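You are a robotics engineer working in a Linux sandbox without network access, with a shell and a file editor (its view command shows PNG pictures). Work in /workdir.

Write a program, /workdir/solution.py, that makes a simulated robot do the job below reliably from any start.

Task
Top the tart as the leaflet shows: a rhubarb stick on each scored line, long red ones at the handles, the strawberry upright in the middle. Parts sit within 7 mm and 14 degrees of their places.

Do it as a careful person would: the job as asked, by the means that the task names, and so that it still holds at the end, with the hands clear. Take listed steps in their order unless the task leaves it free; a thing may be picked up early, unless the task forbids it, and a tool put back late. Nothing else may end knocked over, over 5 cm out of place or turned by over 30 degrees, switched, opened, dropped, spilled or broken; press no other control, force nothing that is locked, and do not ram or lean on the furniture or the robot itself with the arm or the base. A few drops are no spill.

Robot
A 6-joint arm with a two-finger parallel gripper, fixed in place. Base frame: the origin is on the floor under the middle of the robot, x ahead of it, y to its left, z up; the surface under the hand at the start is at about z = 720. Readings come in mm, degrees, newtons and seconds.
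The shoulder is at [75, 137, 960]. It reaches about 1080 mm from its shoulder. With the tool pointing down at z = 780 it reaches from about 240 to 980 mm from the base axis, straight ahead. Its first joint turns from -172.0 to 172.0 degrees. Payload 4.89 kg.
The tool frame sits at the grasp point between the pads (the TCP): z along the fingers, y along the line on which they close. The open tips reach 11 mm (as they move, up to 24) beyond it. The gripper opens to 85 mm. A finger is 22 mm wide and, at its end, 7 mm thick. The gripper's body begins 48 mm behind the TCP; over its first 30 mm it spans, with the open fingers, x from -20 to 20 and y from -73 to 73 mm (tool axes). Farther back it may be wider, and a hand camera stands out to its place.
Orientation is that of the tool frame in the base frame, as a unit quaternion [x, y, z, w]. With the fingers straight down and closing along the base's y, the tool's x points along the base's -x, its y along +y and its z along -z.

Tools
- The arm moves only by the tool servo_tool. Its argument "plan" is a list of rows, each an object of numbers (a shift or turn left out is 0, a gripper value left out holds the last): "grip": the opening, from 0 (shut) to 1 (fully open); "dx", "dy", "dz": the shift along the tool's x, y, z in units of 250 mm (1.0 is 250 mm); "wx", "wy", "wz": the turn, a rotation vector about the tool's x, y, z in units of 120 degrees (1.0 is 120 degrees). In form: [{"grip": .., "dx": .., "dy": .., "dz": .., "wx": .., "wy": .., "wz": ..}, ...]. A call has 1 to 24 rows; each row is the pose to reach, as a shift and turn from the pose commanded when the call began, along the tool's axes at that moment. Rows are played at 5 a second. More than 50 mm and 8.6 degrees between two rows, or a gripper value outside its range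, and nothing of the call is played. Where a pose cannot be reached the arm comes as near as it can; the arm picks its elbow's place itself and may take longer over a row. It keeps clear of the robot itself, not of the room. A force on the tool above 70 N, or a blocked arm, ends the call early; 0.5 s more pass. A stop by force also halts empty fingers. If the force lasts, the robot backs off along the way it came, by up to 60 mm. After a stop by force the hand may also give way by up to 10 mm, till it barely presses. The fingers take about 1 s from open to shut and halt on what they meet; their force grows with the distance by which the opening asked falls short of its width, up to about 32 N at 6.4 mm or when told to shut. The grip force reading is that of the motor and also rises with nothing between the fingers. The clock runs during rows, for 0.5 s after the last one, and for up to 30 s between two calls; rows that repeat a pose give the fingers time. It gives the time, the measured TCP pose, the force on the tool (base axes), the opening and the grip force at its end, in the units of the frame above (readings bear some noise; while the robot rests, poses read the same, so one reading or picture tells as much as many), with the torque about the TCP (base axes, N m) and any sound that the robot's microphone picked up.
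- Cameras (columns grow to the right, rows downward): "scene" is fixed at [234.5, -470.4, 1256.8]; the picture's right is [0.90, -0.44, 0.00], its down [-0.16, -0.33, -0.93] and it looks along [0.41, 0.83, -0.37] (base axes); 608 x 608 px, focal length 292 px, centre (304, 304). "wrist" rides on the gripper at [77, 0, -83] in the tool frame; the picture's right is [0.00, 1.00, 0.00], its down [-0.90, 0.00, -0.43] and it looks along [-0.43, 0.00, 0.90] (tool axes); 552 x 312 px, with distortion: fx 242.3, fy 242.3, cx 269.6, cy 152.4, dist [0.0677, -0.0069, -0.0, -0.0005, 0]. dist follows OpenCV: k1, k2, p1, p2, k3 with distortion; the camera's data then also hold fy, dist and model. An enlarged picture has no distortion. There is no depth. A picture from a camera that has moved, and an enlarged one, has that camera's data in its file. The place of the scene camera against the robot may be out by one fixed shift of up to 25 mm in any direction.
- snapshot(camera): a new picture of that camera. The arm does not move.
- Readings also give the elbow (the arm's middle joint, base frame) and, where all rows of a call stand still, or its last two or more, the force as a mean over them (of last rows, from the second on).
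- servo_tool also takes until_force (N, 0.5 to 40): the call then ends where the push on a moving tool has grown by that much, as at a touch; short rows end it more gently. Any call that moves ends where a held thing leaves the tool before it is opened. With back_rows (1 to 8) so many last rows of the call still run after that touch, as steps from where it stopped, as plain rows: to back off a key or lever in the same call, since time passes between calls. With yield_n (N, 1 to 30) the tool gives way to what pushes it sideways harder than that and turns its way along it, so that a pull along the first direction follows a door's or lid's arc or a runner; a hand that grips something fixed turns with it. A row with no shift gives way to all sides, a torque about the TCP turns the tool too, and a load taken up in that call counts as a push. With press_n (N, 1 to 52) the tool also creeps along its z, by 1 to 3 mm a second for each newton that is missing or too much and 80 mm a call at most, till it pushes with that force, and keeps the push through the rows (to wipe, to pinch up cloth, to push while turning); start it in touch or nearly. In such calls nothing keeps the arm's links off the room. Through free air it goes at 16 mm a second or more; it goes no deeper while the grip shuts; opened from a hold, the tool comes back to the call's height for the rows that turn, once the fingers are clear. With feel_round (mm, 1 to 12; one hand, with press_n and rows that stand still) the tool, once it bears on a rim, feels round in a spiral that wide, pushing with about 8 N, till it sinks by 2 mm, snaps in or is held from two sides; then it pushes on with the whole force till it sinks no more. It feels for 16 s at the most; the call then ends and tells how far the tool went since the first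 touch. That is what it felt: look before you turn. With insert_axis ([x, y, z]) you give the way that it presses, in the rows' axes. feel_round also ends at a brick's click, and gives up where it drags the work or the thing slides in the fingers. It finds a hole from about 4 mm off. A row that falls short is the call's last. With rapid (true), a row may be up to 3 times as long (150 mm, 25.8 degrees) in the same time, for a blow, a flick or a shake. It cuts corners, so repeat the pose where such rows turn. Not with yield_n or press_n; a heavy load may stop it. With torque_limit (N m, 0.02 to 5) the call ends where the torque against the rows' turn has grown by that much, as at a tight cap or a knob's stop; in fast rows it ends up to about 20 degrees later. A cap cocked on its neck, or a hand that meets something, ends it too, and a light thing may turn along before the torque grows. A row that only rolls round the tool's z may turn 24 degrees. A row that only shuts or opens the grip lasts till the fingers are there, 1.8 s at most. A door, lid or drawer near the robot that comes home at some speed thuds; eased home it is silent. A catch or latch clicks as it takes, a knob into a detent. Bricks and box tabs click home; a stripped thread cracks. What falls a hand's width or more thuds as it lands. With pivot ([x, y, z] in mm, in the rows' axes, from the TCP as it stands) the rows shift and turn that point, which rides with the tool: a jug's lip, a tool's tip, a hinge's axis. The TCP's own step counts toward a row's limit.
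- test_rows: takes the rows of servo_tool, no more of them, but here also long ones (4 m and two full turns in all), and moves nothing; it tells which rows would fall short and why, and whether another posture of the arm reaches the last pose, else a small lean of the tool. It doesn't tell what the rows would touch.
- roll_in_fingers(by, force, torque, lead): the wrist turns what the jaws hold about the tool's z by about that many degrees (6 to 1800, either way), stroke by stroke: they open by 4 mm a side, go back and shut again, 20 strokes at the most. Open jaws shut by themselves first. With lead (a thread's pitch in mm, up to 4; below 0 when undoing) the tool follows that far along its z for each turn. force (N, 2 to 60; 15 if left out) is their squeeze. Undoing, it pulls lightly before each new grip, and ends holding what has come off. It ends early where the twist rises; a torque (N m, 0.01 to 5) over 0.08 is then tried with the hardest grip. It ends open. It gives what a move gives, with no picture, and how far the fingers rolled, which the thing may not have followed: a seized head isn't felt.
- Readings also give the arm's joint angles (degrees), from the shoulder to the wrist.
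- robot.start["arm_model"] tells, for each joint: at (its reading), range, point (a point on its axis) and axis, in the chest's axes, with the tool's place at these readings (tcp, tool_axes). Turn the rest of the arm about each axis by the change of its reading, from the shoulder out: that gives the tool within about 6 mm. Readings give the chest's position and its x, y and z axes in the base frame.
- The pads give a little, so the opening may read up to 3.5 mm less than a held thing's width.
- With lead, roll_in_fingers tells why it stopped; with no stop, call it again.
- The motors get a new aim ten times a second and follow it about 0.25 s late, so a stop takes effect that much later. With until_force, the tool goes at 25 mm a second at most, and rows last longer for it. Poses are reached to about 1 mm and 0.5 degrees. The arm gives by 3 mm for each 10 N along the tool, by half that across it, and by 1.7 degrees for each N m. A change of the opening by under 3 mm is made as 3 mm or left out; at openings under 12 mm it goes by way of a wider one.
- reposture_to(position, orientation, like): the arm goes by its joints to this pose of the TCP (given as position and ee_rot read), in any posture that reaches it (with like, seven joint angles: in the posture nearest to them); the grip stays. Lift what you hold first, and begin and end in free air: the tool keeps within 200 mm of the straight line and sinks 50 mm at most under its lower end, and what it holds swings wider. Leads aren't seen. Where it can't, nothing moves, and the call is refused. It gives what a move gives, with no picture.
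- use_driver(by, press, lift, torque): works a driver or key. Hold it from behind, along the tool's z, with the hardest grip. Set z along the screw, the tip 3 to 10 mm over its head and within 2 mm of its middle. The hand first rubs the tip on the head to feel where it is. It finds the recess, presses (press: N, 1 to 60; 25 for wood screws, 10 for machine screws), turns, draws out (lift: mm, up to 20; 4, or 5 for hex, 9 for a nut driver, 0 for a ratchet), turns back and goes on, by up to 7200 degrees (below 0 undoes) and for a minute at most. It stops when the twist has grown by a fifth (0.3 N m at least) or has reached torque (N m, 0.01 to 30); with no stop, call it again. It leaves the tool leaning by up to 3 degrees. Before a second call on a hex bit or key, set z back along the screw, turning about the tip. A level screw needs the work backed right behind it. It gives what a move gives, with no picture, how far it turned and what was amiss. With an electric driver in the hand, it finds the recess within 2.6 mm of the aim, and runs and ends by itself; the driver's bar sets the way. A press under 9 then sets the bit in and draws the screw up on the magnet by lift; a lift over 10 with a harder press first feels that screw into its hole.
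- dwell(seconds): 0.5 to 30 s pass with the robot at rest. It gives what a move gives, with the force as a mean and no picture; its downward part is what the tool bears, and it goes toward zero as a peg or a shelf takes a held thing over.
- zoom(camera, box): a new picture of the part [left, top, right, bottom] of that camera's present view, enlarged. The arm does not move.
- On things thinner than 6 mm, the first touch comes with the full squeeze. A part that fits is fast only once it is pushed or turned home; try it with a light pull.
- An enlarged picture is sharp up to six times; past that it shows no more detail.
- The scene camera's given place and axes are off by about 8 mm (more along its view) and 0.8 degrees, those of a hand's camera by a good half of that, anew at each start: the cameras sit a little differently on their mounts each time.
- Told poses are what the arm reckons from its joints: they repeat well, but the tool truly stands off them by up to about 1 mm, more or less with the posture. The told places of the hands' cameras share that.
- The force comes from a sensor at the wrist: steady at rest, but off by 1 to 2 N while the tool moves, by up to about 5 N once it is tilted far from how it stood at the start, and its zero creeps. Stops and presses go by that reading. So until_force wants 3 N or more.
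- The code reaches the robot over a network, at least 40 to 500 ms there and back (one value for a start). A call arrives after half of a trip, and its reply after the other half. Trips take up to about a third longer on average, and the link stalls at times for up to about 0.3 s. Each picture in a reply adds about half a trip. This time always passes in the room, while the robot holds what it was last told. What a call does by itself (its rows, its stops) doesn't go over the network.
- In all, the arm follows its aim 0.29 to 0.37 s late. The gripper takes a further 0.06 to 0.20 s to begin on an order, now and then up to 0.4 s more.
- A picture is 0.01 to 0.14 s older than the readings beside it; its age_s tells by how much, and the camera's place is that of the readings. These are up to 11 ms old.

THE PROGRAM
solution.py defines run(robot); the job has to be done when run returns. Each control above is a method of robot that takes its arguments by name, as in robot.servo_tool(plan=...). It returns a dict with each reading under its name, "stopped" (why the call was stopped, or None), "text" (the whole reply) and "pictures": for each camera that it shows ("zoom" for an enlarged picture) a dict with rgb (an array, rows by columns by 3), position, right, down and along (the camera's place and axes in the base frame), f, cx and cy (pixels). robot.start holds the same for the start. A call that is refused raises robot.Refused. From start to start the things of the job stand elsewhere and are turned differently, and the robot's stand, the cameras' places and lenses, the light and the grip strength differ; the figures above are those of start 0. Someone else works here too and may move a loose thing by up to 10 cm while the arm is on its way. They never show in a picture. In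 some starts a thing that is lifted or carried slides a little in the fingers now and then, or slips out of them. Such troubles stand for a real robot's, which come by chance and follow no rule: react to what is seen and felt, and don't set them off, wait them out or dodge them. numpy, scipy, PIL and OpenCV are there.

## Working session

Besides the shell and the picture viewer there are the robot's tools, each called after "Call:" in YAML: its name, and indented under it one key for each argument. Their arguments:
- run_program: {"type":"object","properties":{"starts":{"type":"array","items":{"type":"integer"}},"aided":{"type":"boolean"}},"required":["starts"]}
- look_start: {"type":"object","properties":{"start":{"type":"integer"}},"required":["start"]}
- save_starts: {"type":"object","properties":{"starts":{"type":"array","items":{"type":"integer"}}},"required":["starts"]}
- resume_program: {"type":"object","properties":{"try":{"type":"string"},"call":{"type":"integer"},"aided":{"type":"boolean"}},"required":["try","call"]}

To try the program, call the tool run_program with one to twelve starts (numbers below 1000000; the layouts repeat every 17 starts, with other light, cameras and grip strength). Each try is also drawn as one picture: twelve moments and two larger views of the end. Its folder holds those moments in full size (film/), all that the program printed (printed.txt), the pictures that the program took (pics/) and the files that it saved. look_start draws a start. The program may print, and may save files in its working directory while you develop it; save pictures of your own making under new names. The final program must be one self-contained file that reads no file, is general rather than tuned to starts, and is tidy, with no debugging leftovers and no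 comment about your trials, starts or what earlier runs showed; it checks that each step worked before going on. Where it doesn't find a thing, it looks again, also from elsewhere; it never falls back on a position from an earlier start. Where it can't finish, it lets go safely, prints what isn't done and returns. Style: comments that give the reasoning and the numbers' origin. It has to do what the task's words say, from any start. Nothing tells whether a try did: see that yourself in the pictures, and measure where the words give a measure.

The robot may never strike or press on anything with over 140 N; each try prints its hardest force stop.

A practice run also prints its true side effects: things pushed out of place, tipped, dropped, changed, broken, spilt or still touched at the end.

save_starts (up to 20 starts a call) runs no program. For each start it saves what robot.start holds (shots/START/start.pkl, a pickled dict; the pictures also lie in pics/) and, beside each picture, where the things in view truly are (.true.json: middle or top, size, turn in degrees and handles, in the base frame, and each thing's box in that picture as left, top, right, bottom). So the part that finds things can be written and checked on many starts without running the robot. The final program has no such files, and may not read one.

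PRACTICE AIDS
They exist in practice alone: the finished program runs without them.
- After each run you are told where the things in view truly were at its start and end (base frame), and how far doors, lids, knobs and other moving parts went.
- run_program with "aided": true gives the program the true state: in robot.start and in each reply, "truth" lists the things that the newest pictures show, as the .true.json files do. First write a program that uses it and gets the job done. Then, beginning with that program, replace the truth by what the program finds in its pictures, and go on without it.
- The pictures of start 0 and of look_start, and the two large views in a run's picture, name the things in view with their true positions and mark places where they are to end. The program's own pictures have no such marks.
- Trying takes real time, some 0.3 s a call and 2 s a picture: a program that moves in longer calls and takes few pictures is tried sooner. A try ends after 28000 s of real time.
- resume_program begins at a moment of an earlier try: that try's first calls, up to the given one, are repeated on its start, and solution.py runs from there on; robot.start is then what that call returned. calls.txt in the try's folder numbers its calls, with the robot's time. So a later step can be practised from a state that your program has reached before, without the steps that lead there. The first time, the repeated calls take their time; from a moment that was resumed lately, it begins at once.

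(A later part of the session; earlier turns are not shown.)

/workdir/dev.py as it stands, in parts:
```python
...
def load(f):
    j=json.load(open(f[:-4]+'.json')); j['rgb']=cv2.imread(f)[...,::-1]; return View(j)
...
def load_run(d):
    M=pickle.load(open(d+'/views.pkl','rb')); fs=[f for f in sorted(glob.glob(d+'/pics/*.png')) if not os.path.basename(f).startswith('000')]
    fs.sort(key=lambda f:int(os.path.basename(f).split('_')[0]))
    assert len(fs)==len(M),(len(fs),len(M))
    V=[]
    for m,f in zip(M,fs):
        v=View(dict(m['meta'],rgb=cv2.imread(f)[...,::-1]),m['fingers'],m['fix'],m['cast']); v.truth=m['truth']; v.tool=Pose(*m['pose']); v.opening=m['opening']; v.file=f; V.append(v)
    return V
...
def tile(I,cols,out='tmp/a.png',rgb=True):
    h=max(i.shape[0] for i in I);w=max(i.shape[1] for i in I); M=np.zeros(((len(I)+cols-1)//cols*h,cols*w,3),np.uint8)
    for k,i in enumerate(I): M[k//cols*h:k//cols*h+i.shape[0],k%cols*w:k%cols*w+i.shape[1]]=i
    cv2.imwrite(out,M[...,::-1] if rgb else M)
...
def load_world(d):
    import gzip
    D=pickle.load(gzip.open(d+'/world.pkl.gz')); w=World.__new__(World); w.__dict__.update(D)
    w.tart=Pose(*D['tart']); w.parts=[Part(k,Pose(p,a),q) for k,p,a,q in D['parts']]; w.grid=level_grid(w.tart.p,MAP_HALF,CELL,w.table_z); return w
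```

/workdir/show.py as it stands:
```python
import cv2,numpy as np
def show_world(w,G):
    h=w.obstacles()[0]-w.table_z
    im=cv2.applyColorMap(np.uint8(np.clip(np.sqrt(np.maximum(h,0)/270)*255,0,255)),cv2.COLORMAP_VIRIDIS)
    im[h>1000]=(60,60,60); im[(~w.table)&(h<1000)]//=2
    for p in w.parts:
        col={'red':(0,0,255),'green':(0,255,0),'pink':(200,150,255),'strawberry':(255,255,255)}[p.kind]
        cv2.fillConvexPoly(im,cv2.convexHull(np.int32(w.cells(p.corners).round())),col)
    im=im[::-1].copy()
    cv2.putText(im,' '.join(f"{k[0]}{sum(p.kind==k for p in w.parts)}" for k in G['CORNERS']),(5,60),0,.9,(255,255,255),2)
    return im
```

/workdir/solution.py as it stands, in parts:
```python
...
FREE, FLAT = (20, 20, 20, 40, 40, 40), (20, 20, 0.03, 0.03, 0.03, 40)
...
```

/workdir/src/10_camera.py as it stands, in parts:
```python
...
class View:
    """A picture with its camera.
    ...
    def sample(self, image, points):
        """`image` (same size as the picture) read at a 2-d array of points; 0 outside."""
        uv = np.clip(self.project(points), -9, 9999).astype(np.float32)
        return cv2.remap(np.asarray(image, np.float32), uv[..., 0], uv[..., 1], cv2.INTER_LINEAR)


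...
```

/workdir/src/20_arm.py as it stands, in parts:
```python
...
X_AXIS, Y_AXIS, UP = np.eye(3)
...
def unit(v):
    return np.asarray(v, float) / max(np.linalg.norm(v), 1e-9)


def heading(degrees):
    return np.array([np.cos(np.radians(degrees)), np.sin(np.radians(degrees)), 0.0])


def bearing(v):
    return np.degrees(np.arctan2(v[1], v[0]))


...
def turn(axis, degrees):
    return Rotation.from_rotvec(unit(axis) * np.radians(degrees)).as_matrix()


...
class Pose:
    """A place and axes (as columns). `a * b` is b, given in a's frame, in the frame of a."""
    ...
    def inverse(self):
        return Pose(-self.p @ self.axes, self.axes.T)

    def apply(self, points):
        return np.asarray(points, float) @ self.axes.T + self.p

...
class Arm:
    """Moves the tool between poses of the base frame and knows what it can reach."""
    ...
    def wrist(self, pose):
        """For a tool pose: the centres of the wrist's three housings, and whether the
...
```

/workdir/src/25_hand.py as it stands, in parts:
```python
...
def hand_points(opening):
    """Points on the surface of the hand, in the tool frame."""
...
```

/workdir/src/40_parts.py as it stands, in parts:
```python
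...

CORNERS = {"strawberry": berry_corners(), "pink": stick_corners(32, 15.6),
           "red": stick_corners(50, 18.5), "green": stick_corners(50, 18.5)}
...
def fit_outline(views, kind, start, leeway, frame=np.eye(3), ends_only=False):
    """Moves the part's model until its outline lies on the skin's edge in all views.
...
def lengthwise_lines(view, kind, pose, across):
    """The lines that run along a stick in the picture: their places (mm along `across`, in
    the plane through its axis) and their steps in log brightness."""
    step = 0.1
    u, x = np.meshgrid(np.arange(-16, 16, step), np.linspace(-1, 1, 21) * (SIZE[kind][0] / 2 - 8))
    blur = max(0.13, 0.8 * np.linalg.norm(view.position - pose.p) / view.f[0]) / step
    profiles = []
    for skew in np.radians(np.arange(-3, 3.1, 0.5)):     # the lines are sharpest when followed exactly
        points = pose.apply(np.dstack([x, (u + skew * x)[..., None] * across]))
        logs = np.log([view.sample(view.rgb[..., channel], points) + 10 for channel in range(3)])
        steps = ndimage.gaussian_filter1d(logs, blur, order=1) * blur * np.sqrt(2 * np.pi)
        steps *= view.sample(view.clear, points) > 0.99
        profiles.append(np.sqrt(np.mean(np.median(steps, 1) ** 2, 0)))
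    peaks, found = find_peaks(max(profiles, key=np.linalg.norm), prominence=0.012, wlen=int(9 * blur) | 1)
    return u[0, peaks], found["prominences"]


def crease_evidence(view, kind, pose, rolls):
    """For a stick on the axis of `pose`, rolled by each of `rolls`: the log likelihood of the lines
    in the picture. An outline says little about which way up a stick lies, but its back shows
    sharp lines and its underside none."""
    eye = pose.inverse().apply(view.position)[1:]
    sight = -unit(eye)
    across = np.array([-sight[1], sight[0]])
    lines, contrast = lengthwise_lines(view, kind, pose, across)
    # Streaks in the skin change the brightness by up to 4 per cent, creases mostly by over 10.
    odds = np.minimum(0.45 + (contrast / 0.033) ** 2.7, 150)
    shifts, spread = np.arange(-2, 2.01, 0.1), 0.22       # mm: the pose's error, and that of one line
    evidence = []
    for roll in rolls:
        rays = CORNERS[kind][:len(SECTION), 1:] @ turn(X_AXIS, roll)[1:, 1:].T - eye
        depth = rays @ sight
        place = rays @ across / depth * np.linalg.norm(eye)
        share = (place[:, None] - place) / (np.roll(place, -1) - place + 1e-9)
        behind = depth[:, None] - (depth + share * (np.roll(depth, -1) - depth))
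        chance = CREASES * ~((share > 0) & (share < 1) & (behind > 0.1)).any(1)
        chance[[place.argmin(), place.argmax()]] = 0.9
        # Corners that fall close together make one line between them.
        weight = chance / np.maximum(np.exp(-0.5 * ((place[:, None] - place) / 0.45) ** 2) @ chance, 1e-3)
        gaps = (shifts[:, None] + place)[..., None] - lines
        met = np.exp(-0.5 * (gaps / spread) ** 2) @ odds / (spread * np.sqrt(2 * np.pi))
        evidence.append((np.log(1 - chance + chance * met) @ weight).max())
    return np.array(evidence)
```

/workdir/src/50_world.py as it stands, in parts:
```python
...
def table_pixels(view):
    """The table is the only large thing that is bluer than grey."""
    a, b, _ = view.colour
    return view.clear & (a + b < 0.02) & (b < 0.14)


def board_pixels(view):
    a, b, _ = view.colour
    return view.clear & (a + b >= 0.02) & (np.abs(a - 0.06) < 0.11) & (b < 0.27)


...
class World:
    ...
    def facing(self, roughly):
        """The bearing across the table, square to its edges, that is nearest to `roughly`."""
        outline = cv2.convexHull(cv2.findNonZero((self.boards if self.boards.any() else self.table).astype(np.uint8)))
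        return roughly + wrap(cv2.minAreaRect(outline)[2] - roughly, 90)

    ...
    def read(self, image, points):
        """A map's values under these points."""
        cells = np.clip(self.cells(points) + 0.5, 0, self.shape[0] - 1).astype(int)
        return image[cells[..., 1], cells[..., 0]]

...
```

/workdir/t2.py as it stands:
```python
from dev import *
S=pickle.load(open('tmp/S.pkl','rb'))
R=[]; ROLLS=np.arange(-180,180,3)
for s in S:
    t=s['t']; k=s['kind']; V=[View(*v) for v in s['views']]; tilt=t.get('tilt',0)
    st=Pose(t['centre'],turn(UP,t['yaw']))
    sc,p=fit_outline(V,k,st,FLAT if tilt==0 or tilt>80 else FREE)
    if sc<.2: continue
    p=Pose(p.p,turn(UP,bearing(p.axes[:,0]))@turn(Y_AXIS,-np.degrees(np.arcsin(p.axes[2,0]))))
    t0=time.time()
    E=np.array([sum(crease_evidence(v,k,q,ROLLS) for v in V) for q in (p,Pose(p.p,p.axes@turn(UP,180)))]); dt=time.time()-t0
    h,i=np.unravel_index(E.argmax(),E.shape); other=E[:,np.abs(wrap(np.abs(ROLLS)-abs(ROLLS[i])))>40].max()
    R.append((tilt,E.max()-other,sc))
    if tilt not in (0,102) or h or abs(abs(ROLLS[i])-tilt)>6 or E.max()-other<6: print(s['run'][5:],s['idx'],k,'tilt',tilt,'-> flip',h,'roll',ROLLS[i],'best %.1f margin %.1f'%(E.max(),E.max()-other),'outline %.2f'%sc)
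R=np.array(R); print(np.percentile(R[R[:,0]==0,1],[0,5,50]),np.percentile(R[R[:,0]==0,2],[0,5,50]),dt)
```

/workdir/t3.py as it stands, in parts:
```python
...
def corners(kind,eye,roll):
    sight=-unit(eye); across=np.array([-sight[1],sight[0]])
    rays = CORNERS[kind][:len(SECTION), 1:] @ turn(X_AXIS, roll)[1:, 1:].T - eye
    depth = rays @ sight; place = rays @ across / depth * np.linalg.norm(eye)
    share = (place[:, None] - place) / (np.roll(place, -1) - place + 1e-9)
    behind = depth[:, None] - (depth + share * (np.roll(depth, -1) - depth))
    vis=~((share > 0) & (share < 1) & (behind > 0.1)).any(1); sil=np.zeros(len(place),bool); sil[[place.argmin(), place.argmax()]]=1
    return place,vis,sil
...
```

```bash
cd /workdir && cat > t4.py <<'E'
from t3 import *
want=[('011_start3',105),('011_start13',130),('011_start15',102),('011_start13',24),('011_start15',82),('011_start13',119)]
ROLLS=np.arange(-180,180,3); I=[]
for s in S:
    if (s['run'][5:],s['idx'][0]) not in want: continue
    t=s['t']; k=s['kind']; V=[View(*v) for v in s['views']]; tilt=t.get('tilt',0)
    sc,p=fit_outline(V,k,Pose(t['centre'],turn(UP,t['yaw'])),FLAT); print(s['run'],s['idx'],t,p.p,bearing(p.axes[:,0]))
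    Es=[np.array([crease_evidence(v,k,q,ROLLS) for q in (p,Pose(p.p,p.axes@turn(UP,180)))]) for v in V]; E=sum(Es)
    ok=np.abs(np.abs(ROLLS)-tilt)<8; h,i=np.unravel_index(np.where(ok,E,-99).argmax(),E.shape); H,J=np.unravel_index(E.argmax(),E.shape)
    print(' true',h,ROLLS[i],[round(e[h,i],1) for e in Es],' best',H,ROLLS[J],[round(e[H,J],1) for e in Es])
    q=Pose(p.p,p.axes@turn(UP,180*h))
    for v in V:
        eye=q.inverse().apply(v.position)[1:]; d=-unit(eye); n=np.array([-d[1],d[0]]); u,c=lengthwise_lines(v,k,q,n); place,vis,sil=corners(k,eye,ROLLS[i])
        print('   seen',[f"{a:.1f}:{b:.2f}" for a,b in zip(u,c) if b>.03]); print('   model',[f"{place[j]:.1f}({j})" for j in np.argsort(place) if vis[j]])
        I.append(v.rgb)
tile(I,4)
E
python3 t4.py| sed 's/np.float64//g'
```

```text
runs/011_start3 [105, 106] {'name': 'long green rhubarb stick', 'centre': [146.0, 692.0, 728.0], 'size': [50.0, 19.0, 16.0], 'yaw': 36.0, 'tilt': 172, 'foot_top_z': [718.0, 738.0]} [143.68 694.74 728.  ] 38.21989242252999
 true 1 -177 [(12.0), (12.4)]  best 0 9 [(13.6), (13.3)]
   seen ['-11.4:0.15', '-9.5:0.30', '-7.6:0.04', '5.4:0.23', '10.5:0.12', '12.3:0.22']
   model ['-11.7(0)', '3.5(12)', '8.6(11)', '9.3(9)']
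   seen ['-9.9:0.11', '-9.4:0.13', '-0.7:0.29', '10.8:0.24', '11.5:0.10', '12.5:0.04']
   model ['-11.4(0)', '-1.6(12)', '6.4(11)', '6.9(10)', '9.3(9)']
runs/011_start13 [24, 25] {'name': 'short pink rhubarb stick', 'centre': [289.0, 568.0, 728.0], 'size': [32.0, 16.0, 16.0], 'yaw': -128.0, 'tilt': 177, 'foot_top_z': [719.0, 736.0]} [288.9  568.03 728.  ] -127.75991511522896
 true 1 177 [(11.8), (9.3)]  best 1 177 [(11.8), (9.3)]
   seen ['-10.2:0.05', '-8.4:0.22', '-6.4:0.04', '-2.2:0.08', '11.2:0.32']
   model ['-8.4(3)', '-6.9(2)', '-6.1(1)', '-2.2(0)', '10.6(12)']
   seen ['-8.6:0.20', '-8.1:0.04', '7.9:0.41']
   model ['-7.9(1)', '-7.4(0)', '8.2(12)']
runs/011_start13 [119, 120] {'name': 'long green rhubarb stick', 'centre': [120.0, 776.0, 734.0], 'size': [50.0, 19.0, 16.0], 'yaw': -110.0, 'tilt': 19, 'foot_top_z': [720.0, 748.0]} [121.67 777.61 734.  ] -114.18608980493246
 true 0 18 [(13.1), (6.4)]  best 1 63 [(13.7), (9.9)]
   seen ['-9.6:0.16', '-8.5:0.05', '-4.0:0.03', '-1.7:0.21', '1.1:0.07', '3.2:0.11', '9.6:0.04', '13.3:0.05']
   model ['-9.5(9)', '-8.2(8)', '-8.1(7)', '-3.4(6)', '-1.4(5)', '0.6(4)', '3.0(3)', '4.9(2)', '8.3(1)', '11.8(0)']
   seen ['-9.5:0.16', '-4.7:0.05', '-2.7:0.22', '0.5:0.07', '2.2:0.08', '9.6:0.04', '13.7:0.05']
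   model ['-9.4(9)', '-8.3(7)', '-4.0(6)', '-2.3(5)', '-0.2(4)', '2.1(3)', '4.1(2)', '7.8(1)', '11.8(0)']
runs/011_start13 [130, 131] {'name': 'long green rhubarb stick', 'centre': [147.0, 839.0, 727.0], 'size': [50.0, 19.0, 16.0], 'yaw': -135.0, 'tilt': 164, 'foot_top_z': [717.0, 737.0]} [146.66 841.32 727.  ] -135.20303834323624
 true 0 -168 [(9.2), (8.8)]  best 0 15 [(11.8), (7.8)]
   seen ['-10.3:0.36', '-1.0:0.03', '2.5:0.28', '9.6:0.04', '11.3:0.17']
   model ['-11.8(0)', '1.9(12)', '8.0(11)', '9.5(9)']
   seen ['-9.2:0.25', '4.3:0.03', '5.8:0.29', '11.3:0.06', '12.4:0.17']
   model ['-11.7(0)', '3.7(12)', '8.6(11)', '9.3(9)']
runs/011_start15 [82, 83] {'name': 'long green rhubarb stick', 'centre': [764.0, -355.0, 736.0], 'size': [50.0, 19.0, 16.0], 'yaw': 22.0, 'tilt': 0, 'foot_top_z': [728.0, 744.0]} [ 764.96 -354.67  736.  ] 21.512478529855628
 true 1 6 [(13.0), (18.8)]  best 1 9 [(11.4), (21.1)]
   seen ['-11.5:0.15', '-4.9:0.09', '-1.5:0.06', '-0.1:0.09', '8.0:0.07', '9.3:0.30', '12.4:0.04']
   model ['-11.1(12)', '-8.1(11)', '-6.3(10)', '-4.2(9)', '-3.0(8)', '0.4(7)', '4.7(6)', '8.1(5)', '9.6(3)']
   seen ['-10.0:0.07', '-9.4:0.07', '-8.1:0.04', '-7.1:0.16', '-5.4:0.06', '3.6:0.21', '7.4:0.13', '8.1:0.16', '9.0:0.20']
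   model ['-9.3(11)', '-8.3(10)', '-8.0(9)', '-6.4(8)', '-4.1(7)', '1.4(6)', '4.9(5)', '5.6(4)', '8.2(3)', '9.4(1)']
runs/011_start15 [102, 103] {'name': 'long green rhubarb stick', 'centre': [790.0, -170.0, 727.0], 'size': [50.0, 19.0, 16.0], 'yaw': 135.0, 'tilt': 156, 'foot_top_z': [716.0, 738.0]} [ 792.88 -167.36  727.  ] 135.1835136342388
 true 0 -159 [(15.4), (4.7)]  best 0 99 [(13.2), (8.3)]
   seen ['-9.9:0.33', '-2.5:0.05', '0.7:0.52', '9.0:0.15', '11.5:0.26']
   model ['-11.7(0)', '-0.4(12)', '7.0(11)', '7.4(10)', '9.5(9)']
   seen ['-9.1:0.23', '4.3:0.49', '10.8:0.07', '11.2:0.10', '12.6:0.23']
   model ['-11.8(0)', '1.9(12)', '8.0(11)', '9.5(9)']
```

View /workdir/tmp/a.png

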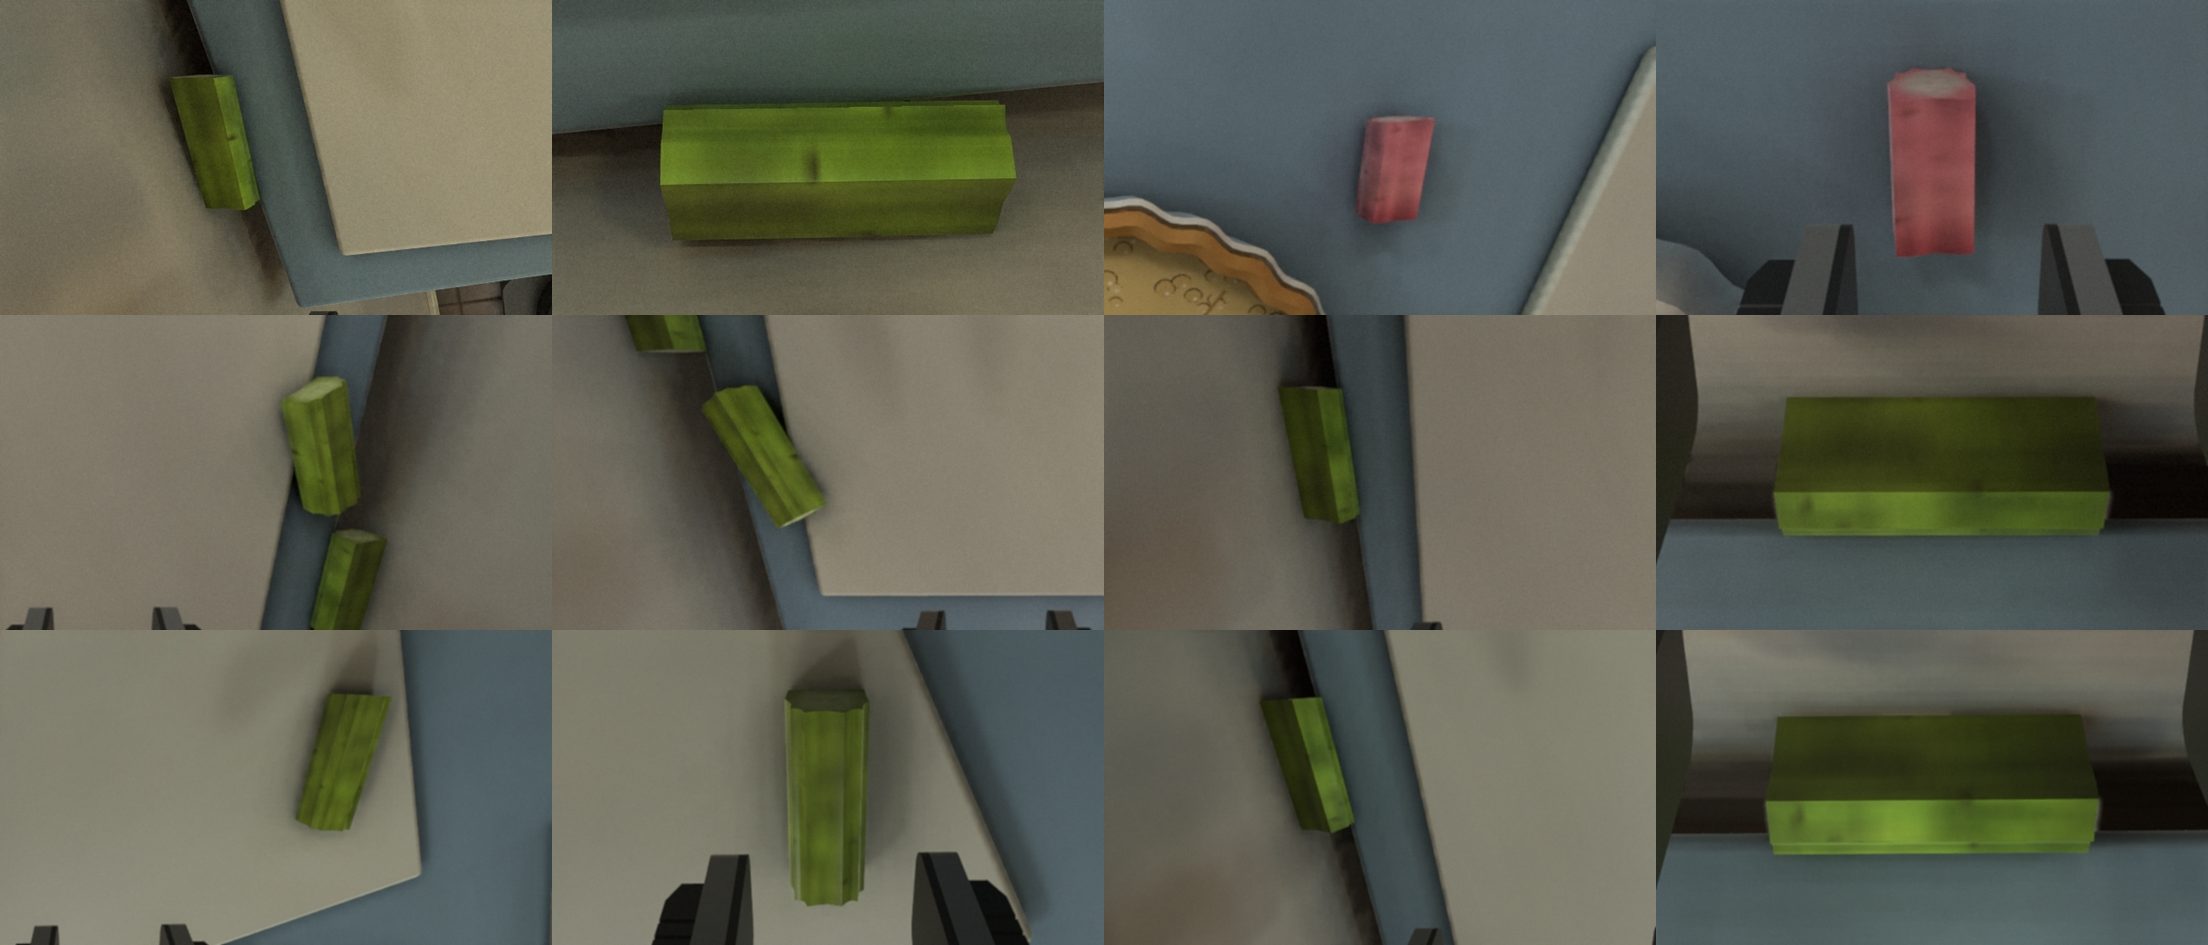

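```bash
cd /workdir && sed -i 's/np.arange(-2, 2.01, 0.1), 0.22/np.arange(-4, 4.01, 0.1), 0.22/; s/np.arange(-16, 16, step)/np.arange(-18, 18, step)/; s/stick_corners(32, 15.6)/stick_corners(32, 15.8)/' src/40_parts.py && python3 t2.py | awk '$(NF-2)<7 || /tilt 1[5-7][0-9]/' ; cat > t1.py <<'E'
from dev import *
d='runs/011_start11'; V=load_run(d); w=load_world(d)
P=pickle.load(open('shots/11/start.pkl','rb'))
class R: start=P
arm=Arm(R)
rect=cv2.minAreaRect(cv2.findNonZero(w.table.astype('u1'))); f=w.facing(45); left=heading(f+90); print('facing',f)
edge=np.percentile(w.grid[w.table]@left,100); print('table left edge',edge)
for i in (70,):
    v=V[i]; t=v.tool; print(t.p,t.axes,v.opening)
    pts=hand_points(30); d_=t.apply(pts)@left-edge; 
    for lo,hi in ((-48,30),(-79,-48),(-126,-79),(-210,-126)):
        m=(pts[:,2]>lo)&(pts[:,2]<=hi); j=np.argmax(np.where(m,d_,-999)); print(lo,hi,pts[j],d_[j].round(1))
    print('housings',arm.wrist(t)[0]@left-edge, arm.wrist(t)[0])
tile([V[69].rgb,V[70].rgb,cv2.imread(sorted(glob.glob(d+'/film/*'))[4])[...,::-1]],3)
print(sorted(os.listdir(d+'/film')))
E
python3 t1.py; cat runs/011_start11/calls.txt | sed -n 219,224p
```

```text
011_start3 [101, 102] green tilt 10 -> flip 0 roll -6 best 32.4 margin 5.3 outline 0.87
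011_start3 [105, 106] green tilt 172 -> flip 0 roll 174 best 34.0 margin 6.1 outline 0.64
011_start13 [24, 25] pink tilt 177 -> flip 1 roll 177 best 23.0 margin 5.0 outline 0.45
011_start13 [27, 28] pink tilt 177 -> flip 0 roll -177 best 26.6 margin 4.9 outline 0.41
011_start13 [30, 31] pink tilt 100 -> flip 0 roll -102 best 33.8 margin 6.2 outline 0.56
011_start13 [119, 120] green tilt 19 -> flip 1 roll 63 best 24.6 margin 1.2 outline 0.76
011_start13 [130, 131] green tilt 164 -> flip 0 roll -165 best 31.5 margin 7.6 outline 0.54
011_start13 [174, 175] green tilt 102 -> flip 0 roll -102 best 21.3 margin 5.4 outline 0.43
011_start15 [82, 83] green tilt 0 -> flip 1 roll 9 best 32.6 margin 2.8 outline 0.85
011_start15 [86, 87] green tilt 0 -> flip 0 roll 0 best 32.3 margin 3.1 outline 0.89
011_start15 [102, 103] green tilt 156 -> flip 0 roll -156 best 36.8 margin 8.2 outline 0.58
011_start15 [107, 108] green tilt 177 -> flip 1 roll 177 best 32.7 margin 12.4 outline 0.49
011_start0 [347, 348] green tilt 0 -> flip 0 roll 0 best 36.0 margin 3.8 outline 0.88
[ 2.82  8.63 18.6 ] [0.56 0.64 0.8 ] 0.24832415580749512
facing 45.48554229736328
table left edge 378.5965181741051
[281.3 758.9 798.7] [[-0.89 -0.43 -0.16]
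 [-0.43  0.9  -0.07]
 [ 0.18  0.   -0.98]] 30.4
-48 30 [ 19.    60.12 -40.82] 13.2
-79 -48 [ 20.    67.18 -48.  ] 19.8
-126 -79 [ 77.  22. -83.] -6.0
-210 -126 [  13.91   42.8  -150.  ] -11.5
housings [ -62.16  -90.47 -218.9 ] [[ 319.79  776.6  1036.96]
 [ 273.4   689.05 1050.95]
 [ 391.83  626.3  1050.95]]
['00_0s.png', '01_40s.png', '02_92s.png', '03_144s.png', '04_218s.png', '05_308s.png', '06_383s.png', '07_533s.png', '08_733s.png', '09_913s.png', '10_1071s.png', '11_1195s.png']
219 443.0 s servo_tool
220 446.1 s servo_tool
221 446.2 s zoom
222 448.3 s servo_tool
223 450.0 s servo_tool
224 453.4 s servo_tool
```

View /workdir/tmp/a.png

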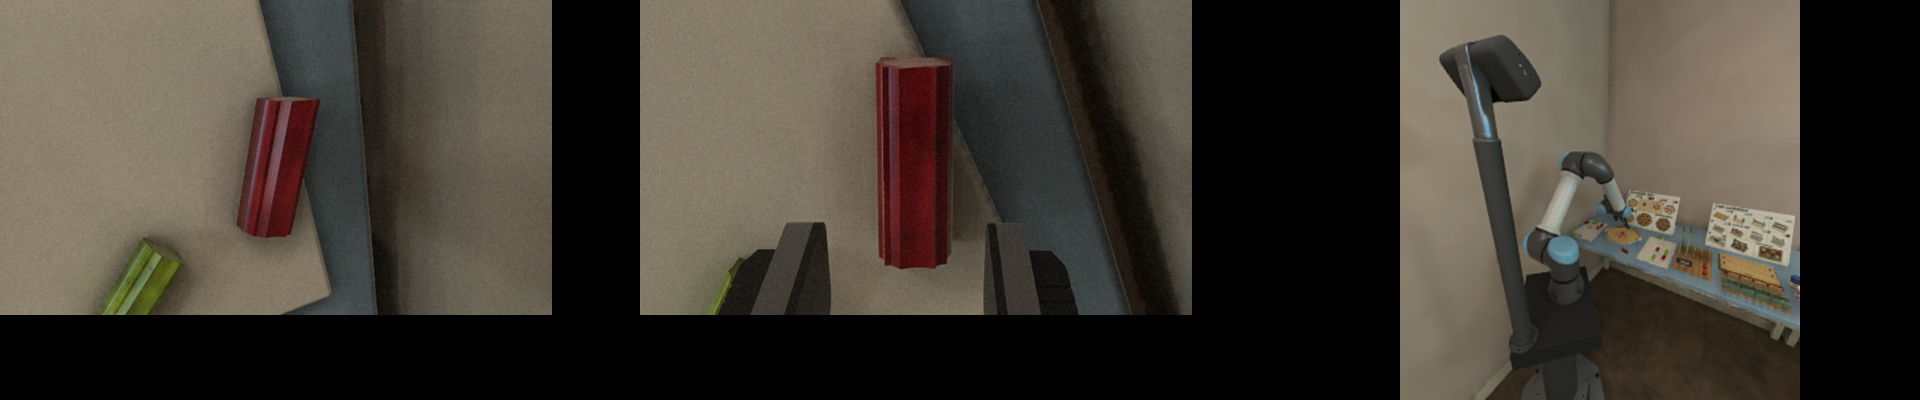

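```bash
cd /workdir && cat > t1.py <<'E'
from dev import *
for d,i in (('runs/011_start11',70),('runs/011_start15',103),('runs/011_start13',131),('runs/011_start3',106)):
    V=load_run(d); w=load_world(d); v=V[i]; t=v.tool
    left=heading(round(w.facing(bearing(w.tart.p))/45)*45+90)
    pts=t.apply(hand_points(round(v.opening))); j=np.argmax(pts@left); p=pts[j]
    s=np.arange(-80,40,.5); L=p+s[:,None]*left
    tab=s[w.read(w.table,L)].max(); wall=s[w.read(w.fixed,L)>4000].min()
    print(d,'tart',w.tart.p@left,'farthest point',hand_points(round(v.opening))[j],p@left,'table edge',p@left+tab,'map wall',p@left+wall)
    # edge seen in the close picture
    for u in (V[i-1],v):
        q=np.r_[t.p[:2],w.table_z]+np.arange(-40,80,.25)[:,None]*left; b=u.sample(table_pixels(u),q[None])[0]>.5
        if b.any(): print('    blue up to',(q[b]@left).max())
E
python3 t1.py
```

```text
runs/011_start11 tart -10.586759722828987 farthest point [ 20.    67.18 -48.  ] 404.69985812623116 table edge 384.19985812623116 map wall 407.19985812623116
    blue up to 381.96419869469514
    blue up to 383.21419869469514
runs/011_start15 tart 40.64244384942431 farthest point [11.  38.  18.3] 445.80448376030415 table edge 436.30448376030415 map wall 453.80448376030415
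    blue up to 432.0140687119286
    blue up to 430.7640687119286
runs/011_start13 tart 89.44857099005965 farthest point [11.  38.  18.3] 493.5755328197662 table edge 483.5755328197662 map wall 503.5755328197662
    blue up to 480.70590847637646
    blue up to 479.70590847637646
runs/011_start3 tart -10.238401975330188 farthest point [-11.   38.   18.3] 395.46852860346536 table edge 383.96852860346536 map wall 404.46852860346536
    blue up to 378.79674554788676
    blue up to 379.0467455478867
```

```bash
cd /workdir && cat > t1.py <<'E'
from dev import *
V=load_run('runs/011_start0'); I=[]
for v in V[:7]:
    im=v.rgb.copy(); I.append(im)
    m=np.zeros_like(im); m[table_pixels(v)]=(0,0,255); m[board_pixels(v)]=(255,255,255); I.append(m)
    print(v.position)
tile(I,4)
E
python3 t1.py
```

```text
[ 515.8  433.  1160. ]
[ 423.   338.2 1101.2]
[ 259.9  472.8 1101.3]
[ 393.2  591.7 1093.9]
[ 548.9  464.  1093.7]
[ 698.7  342.9 1101.4]
[ 551.5  267.8 1101.5]
```

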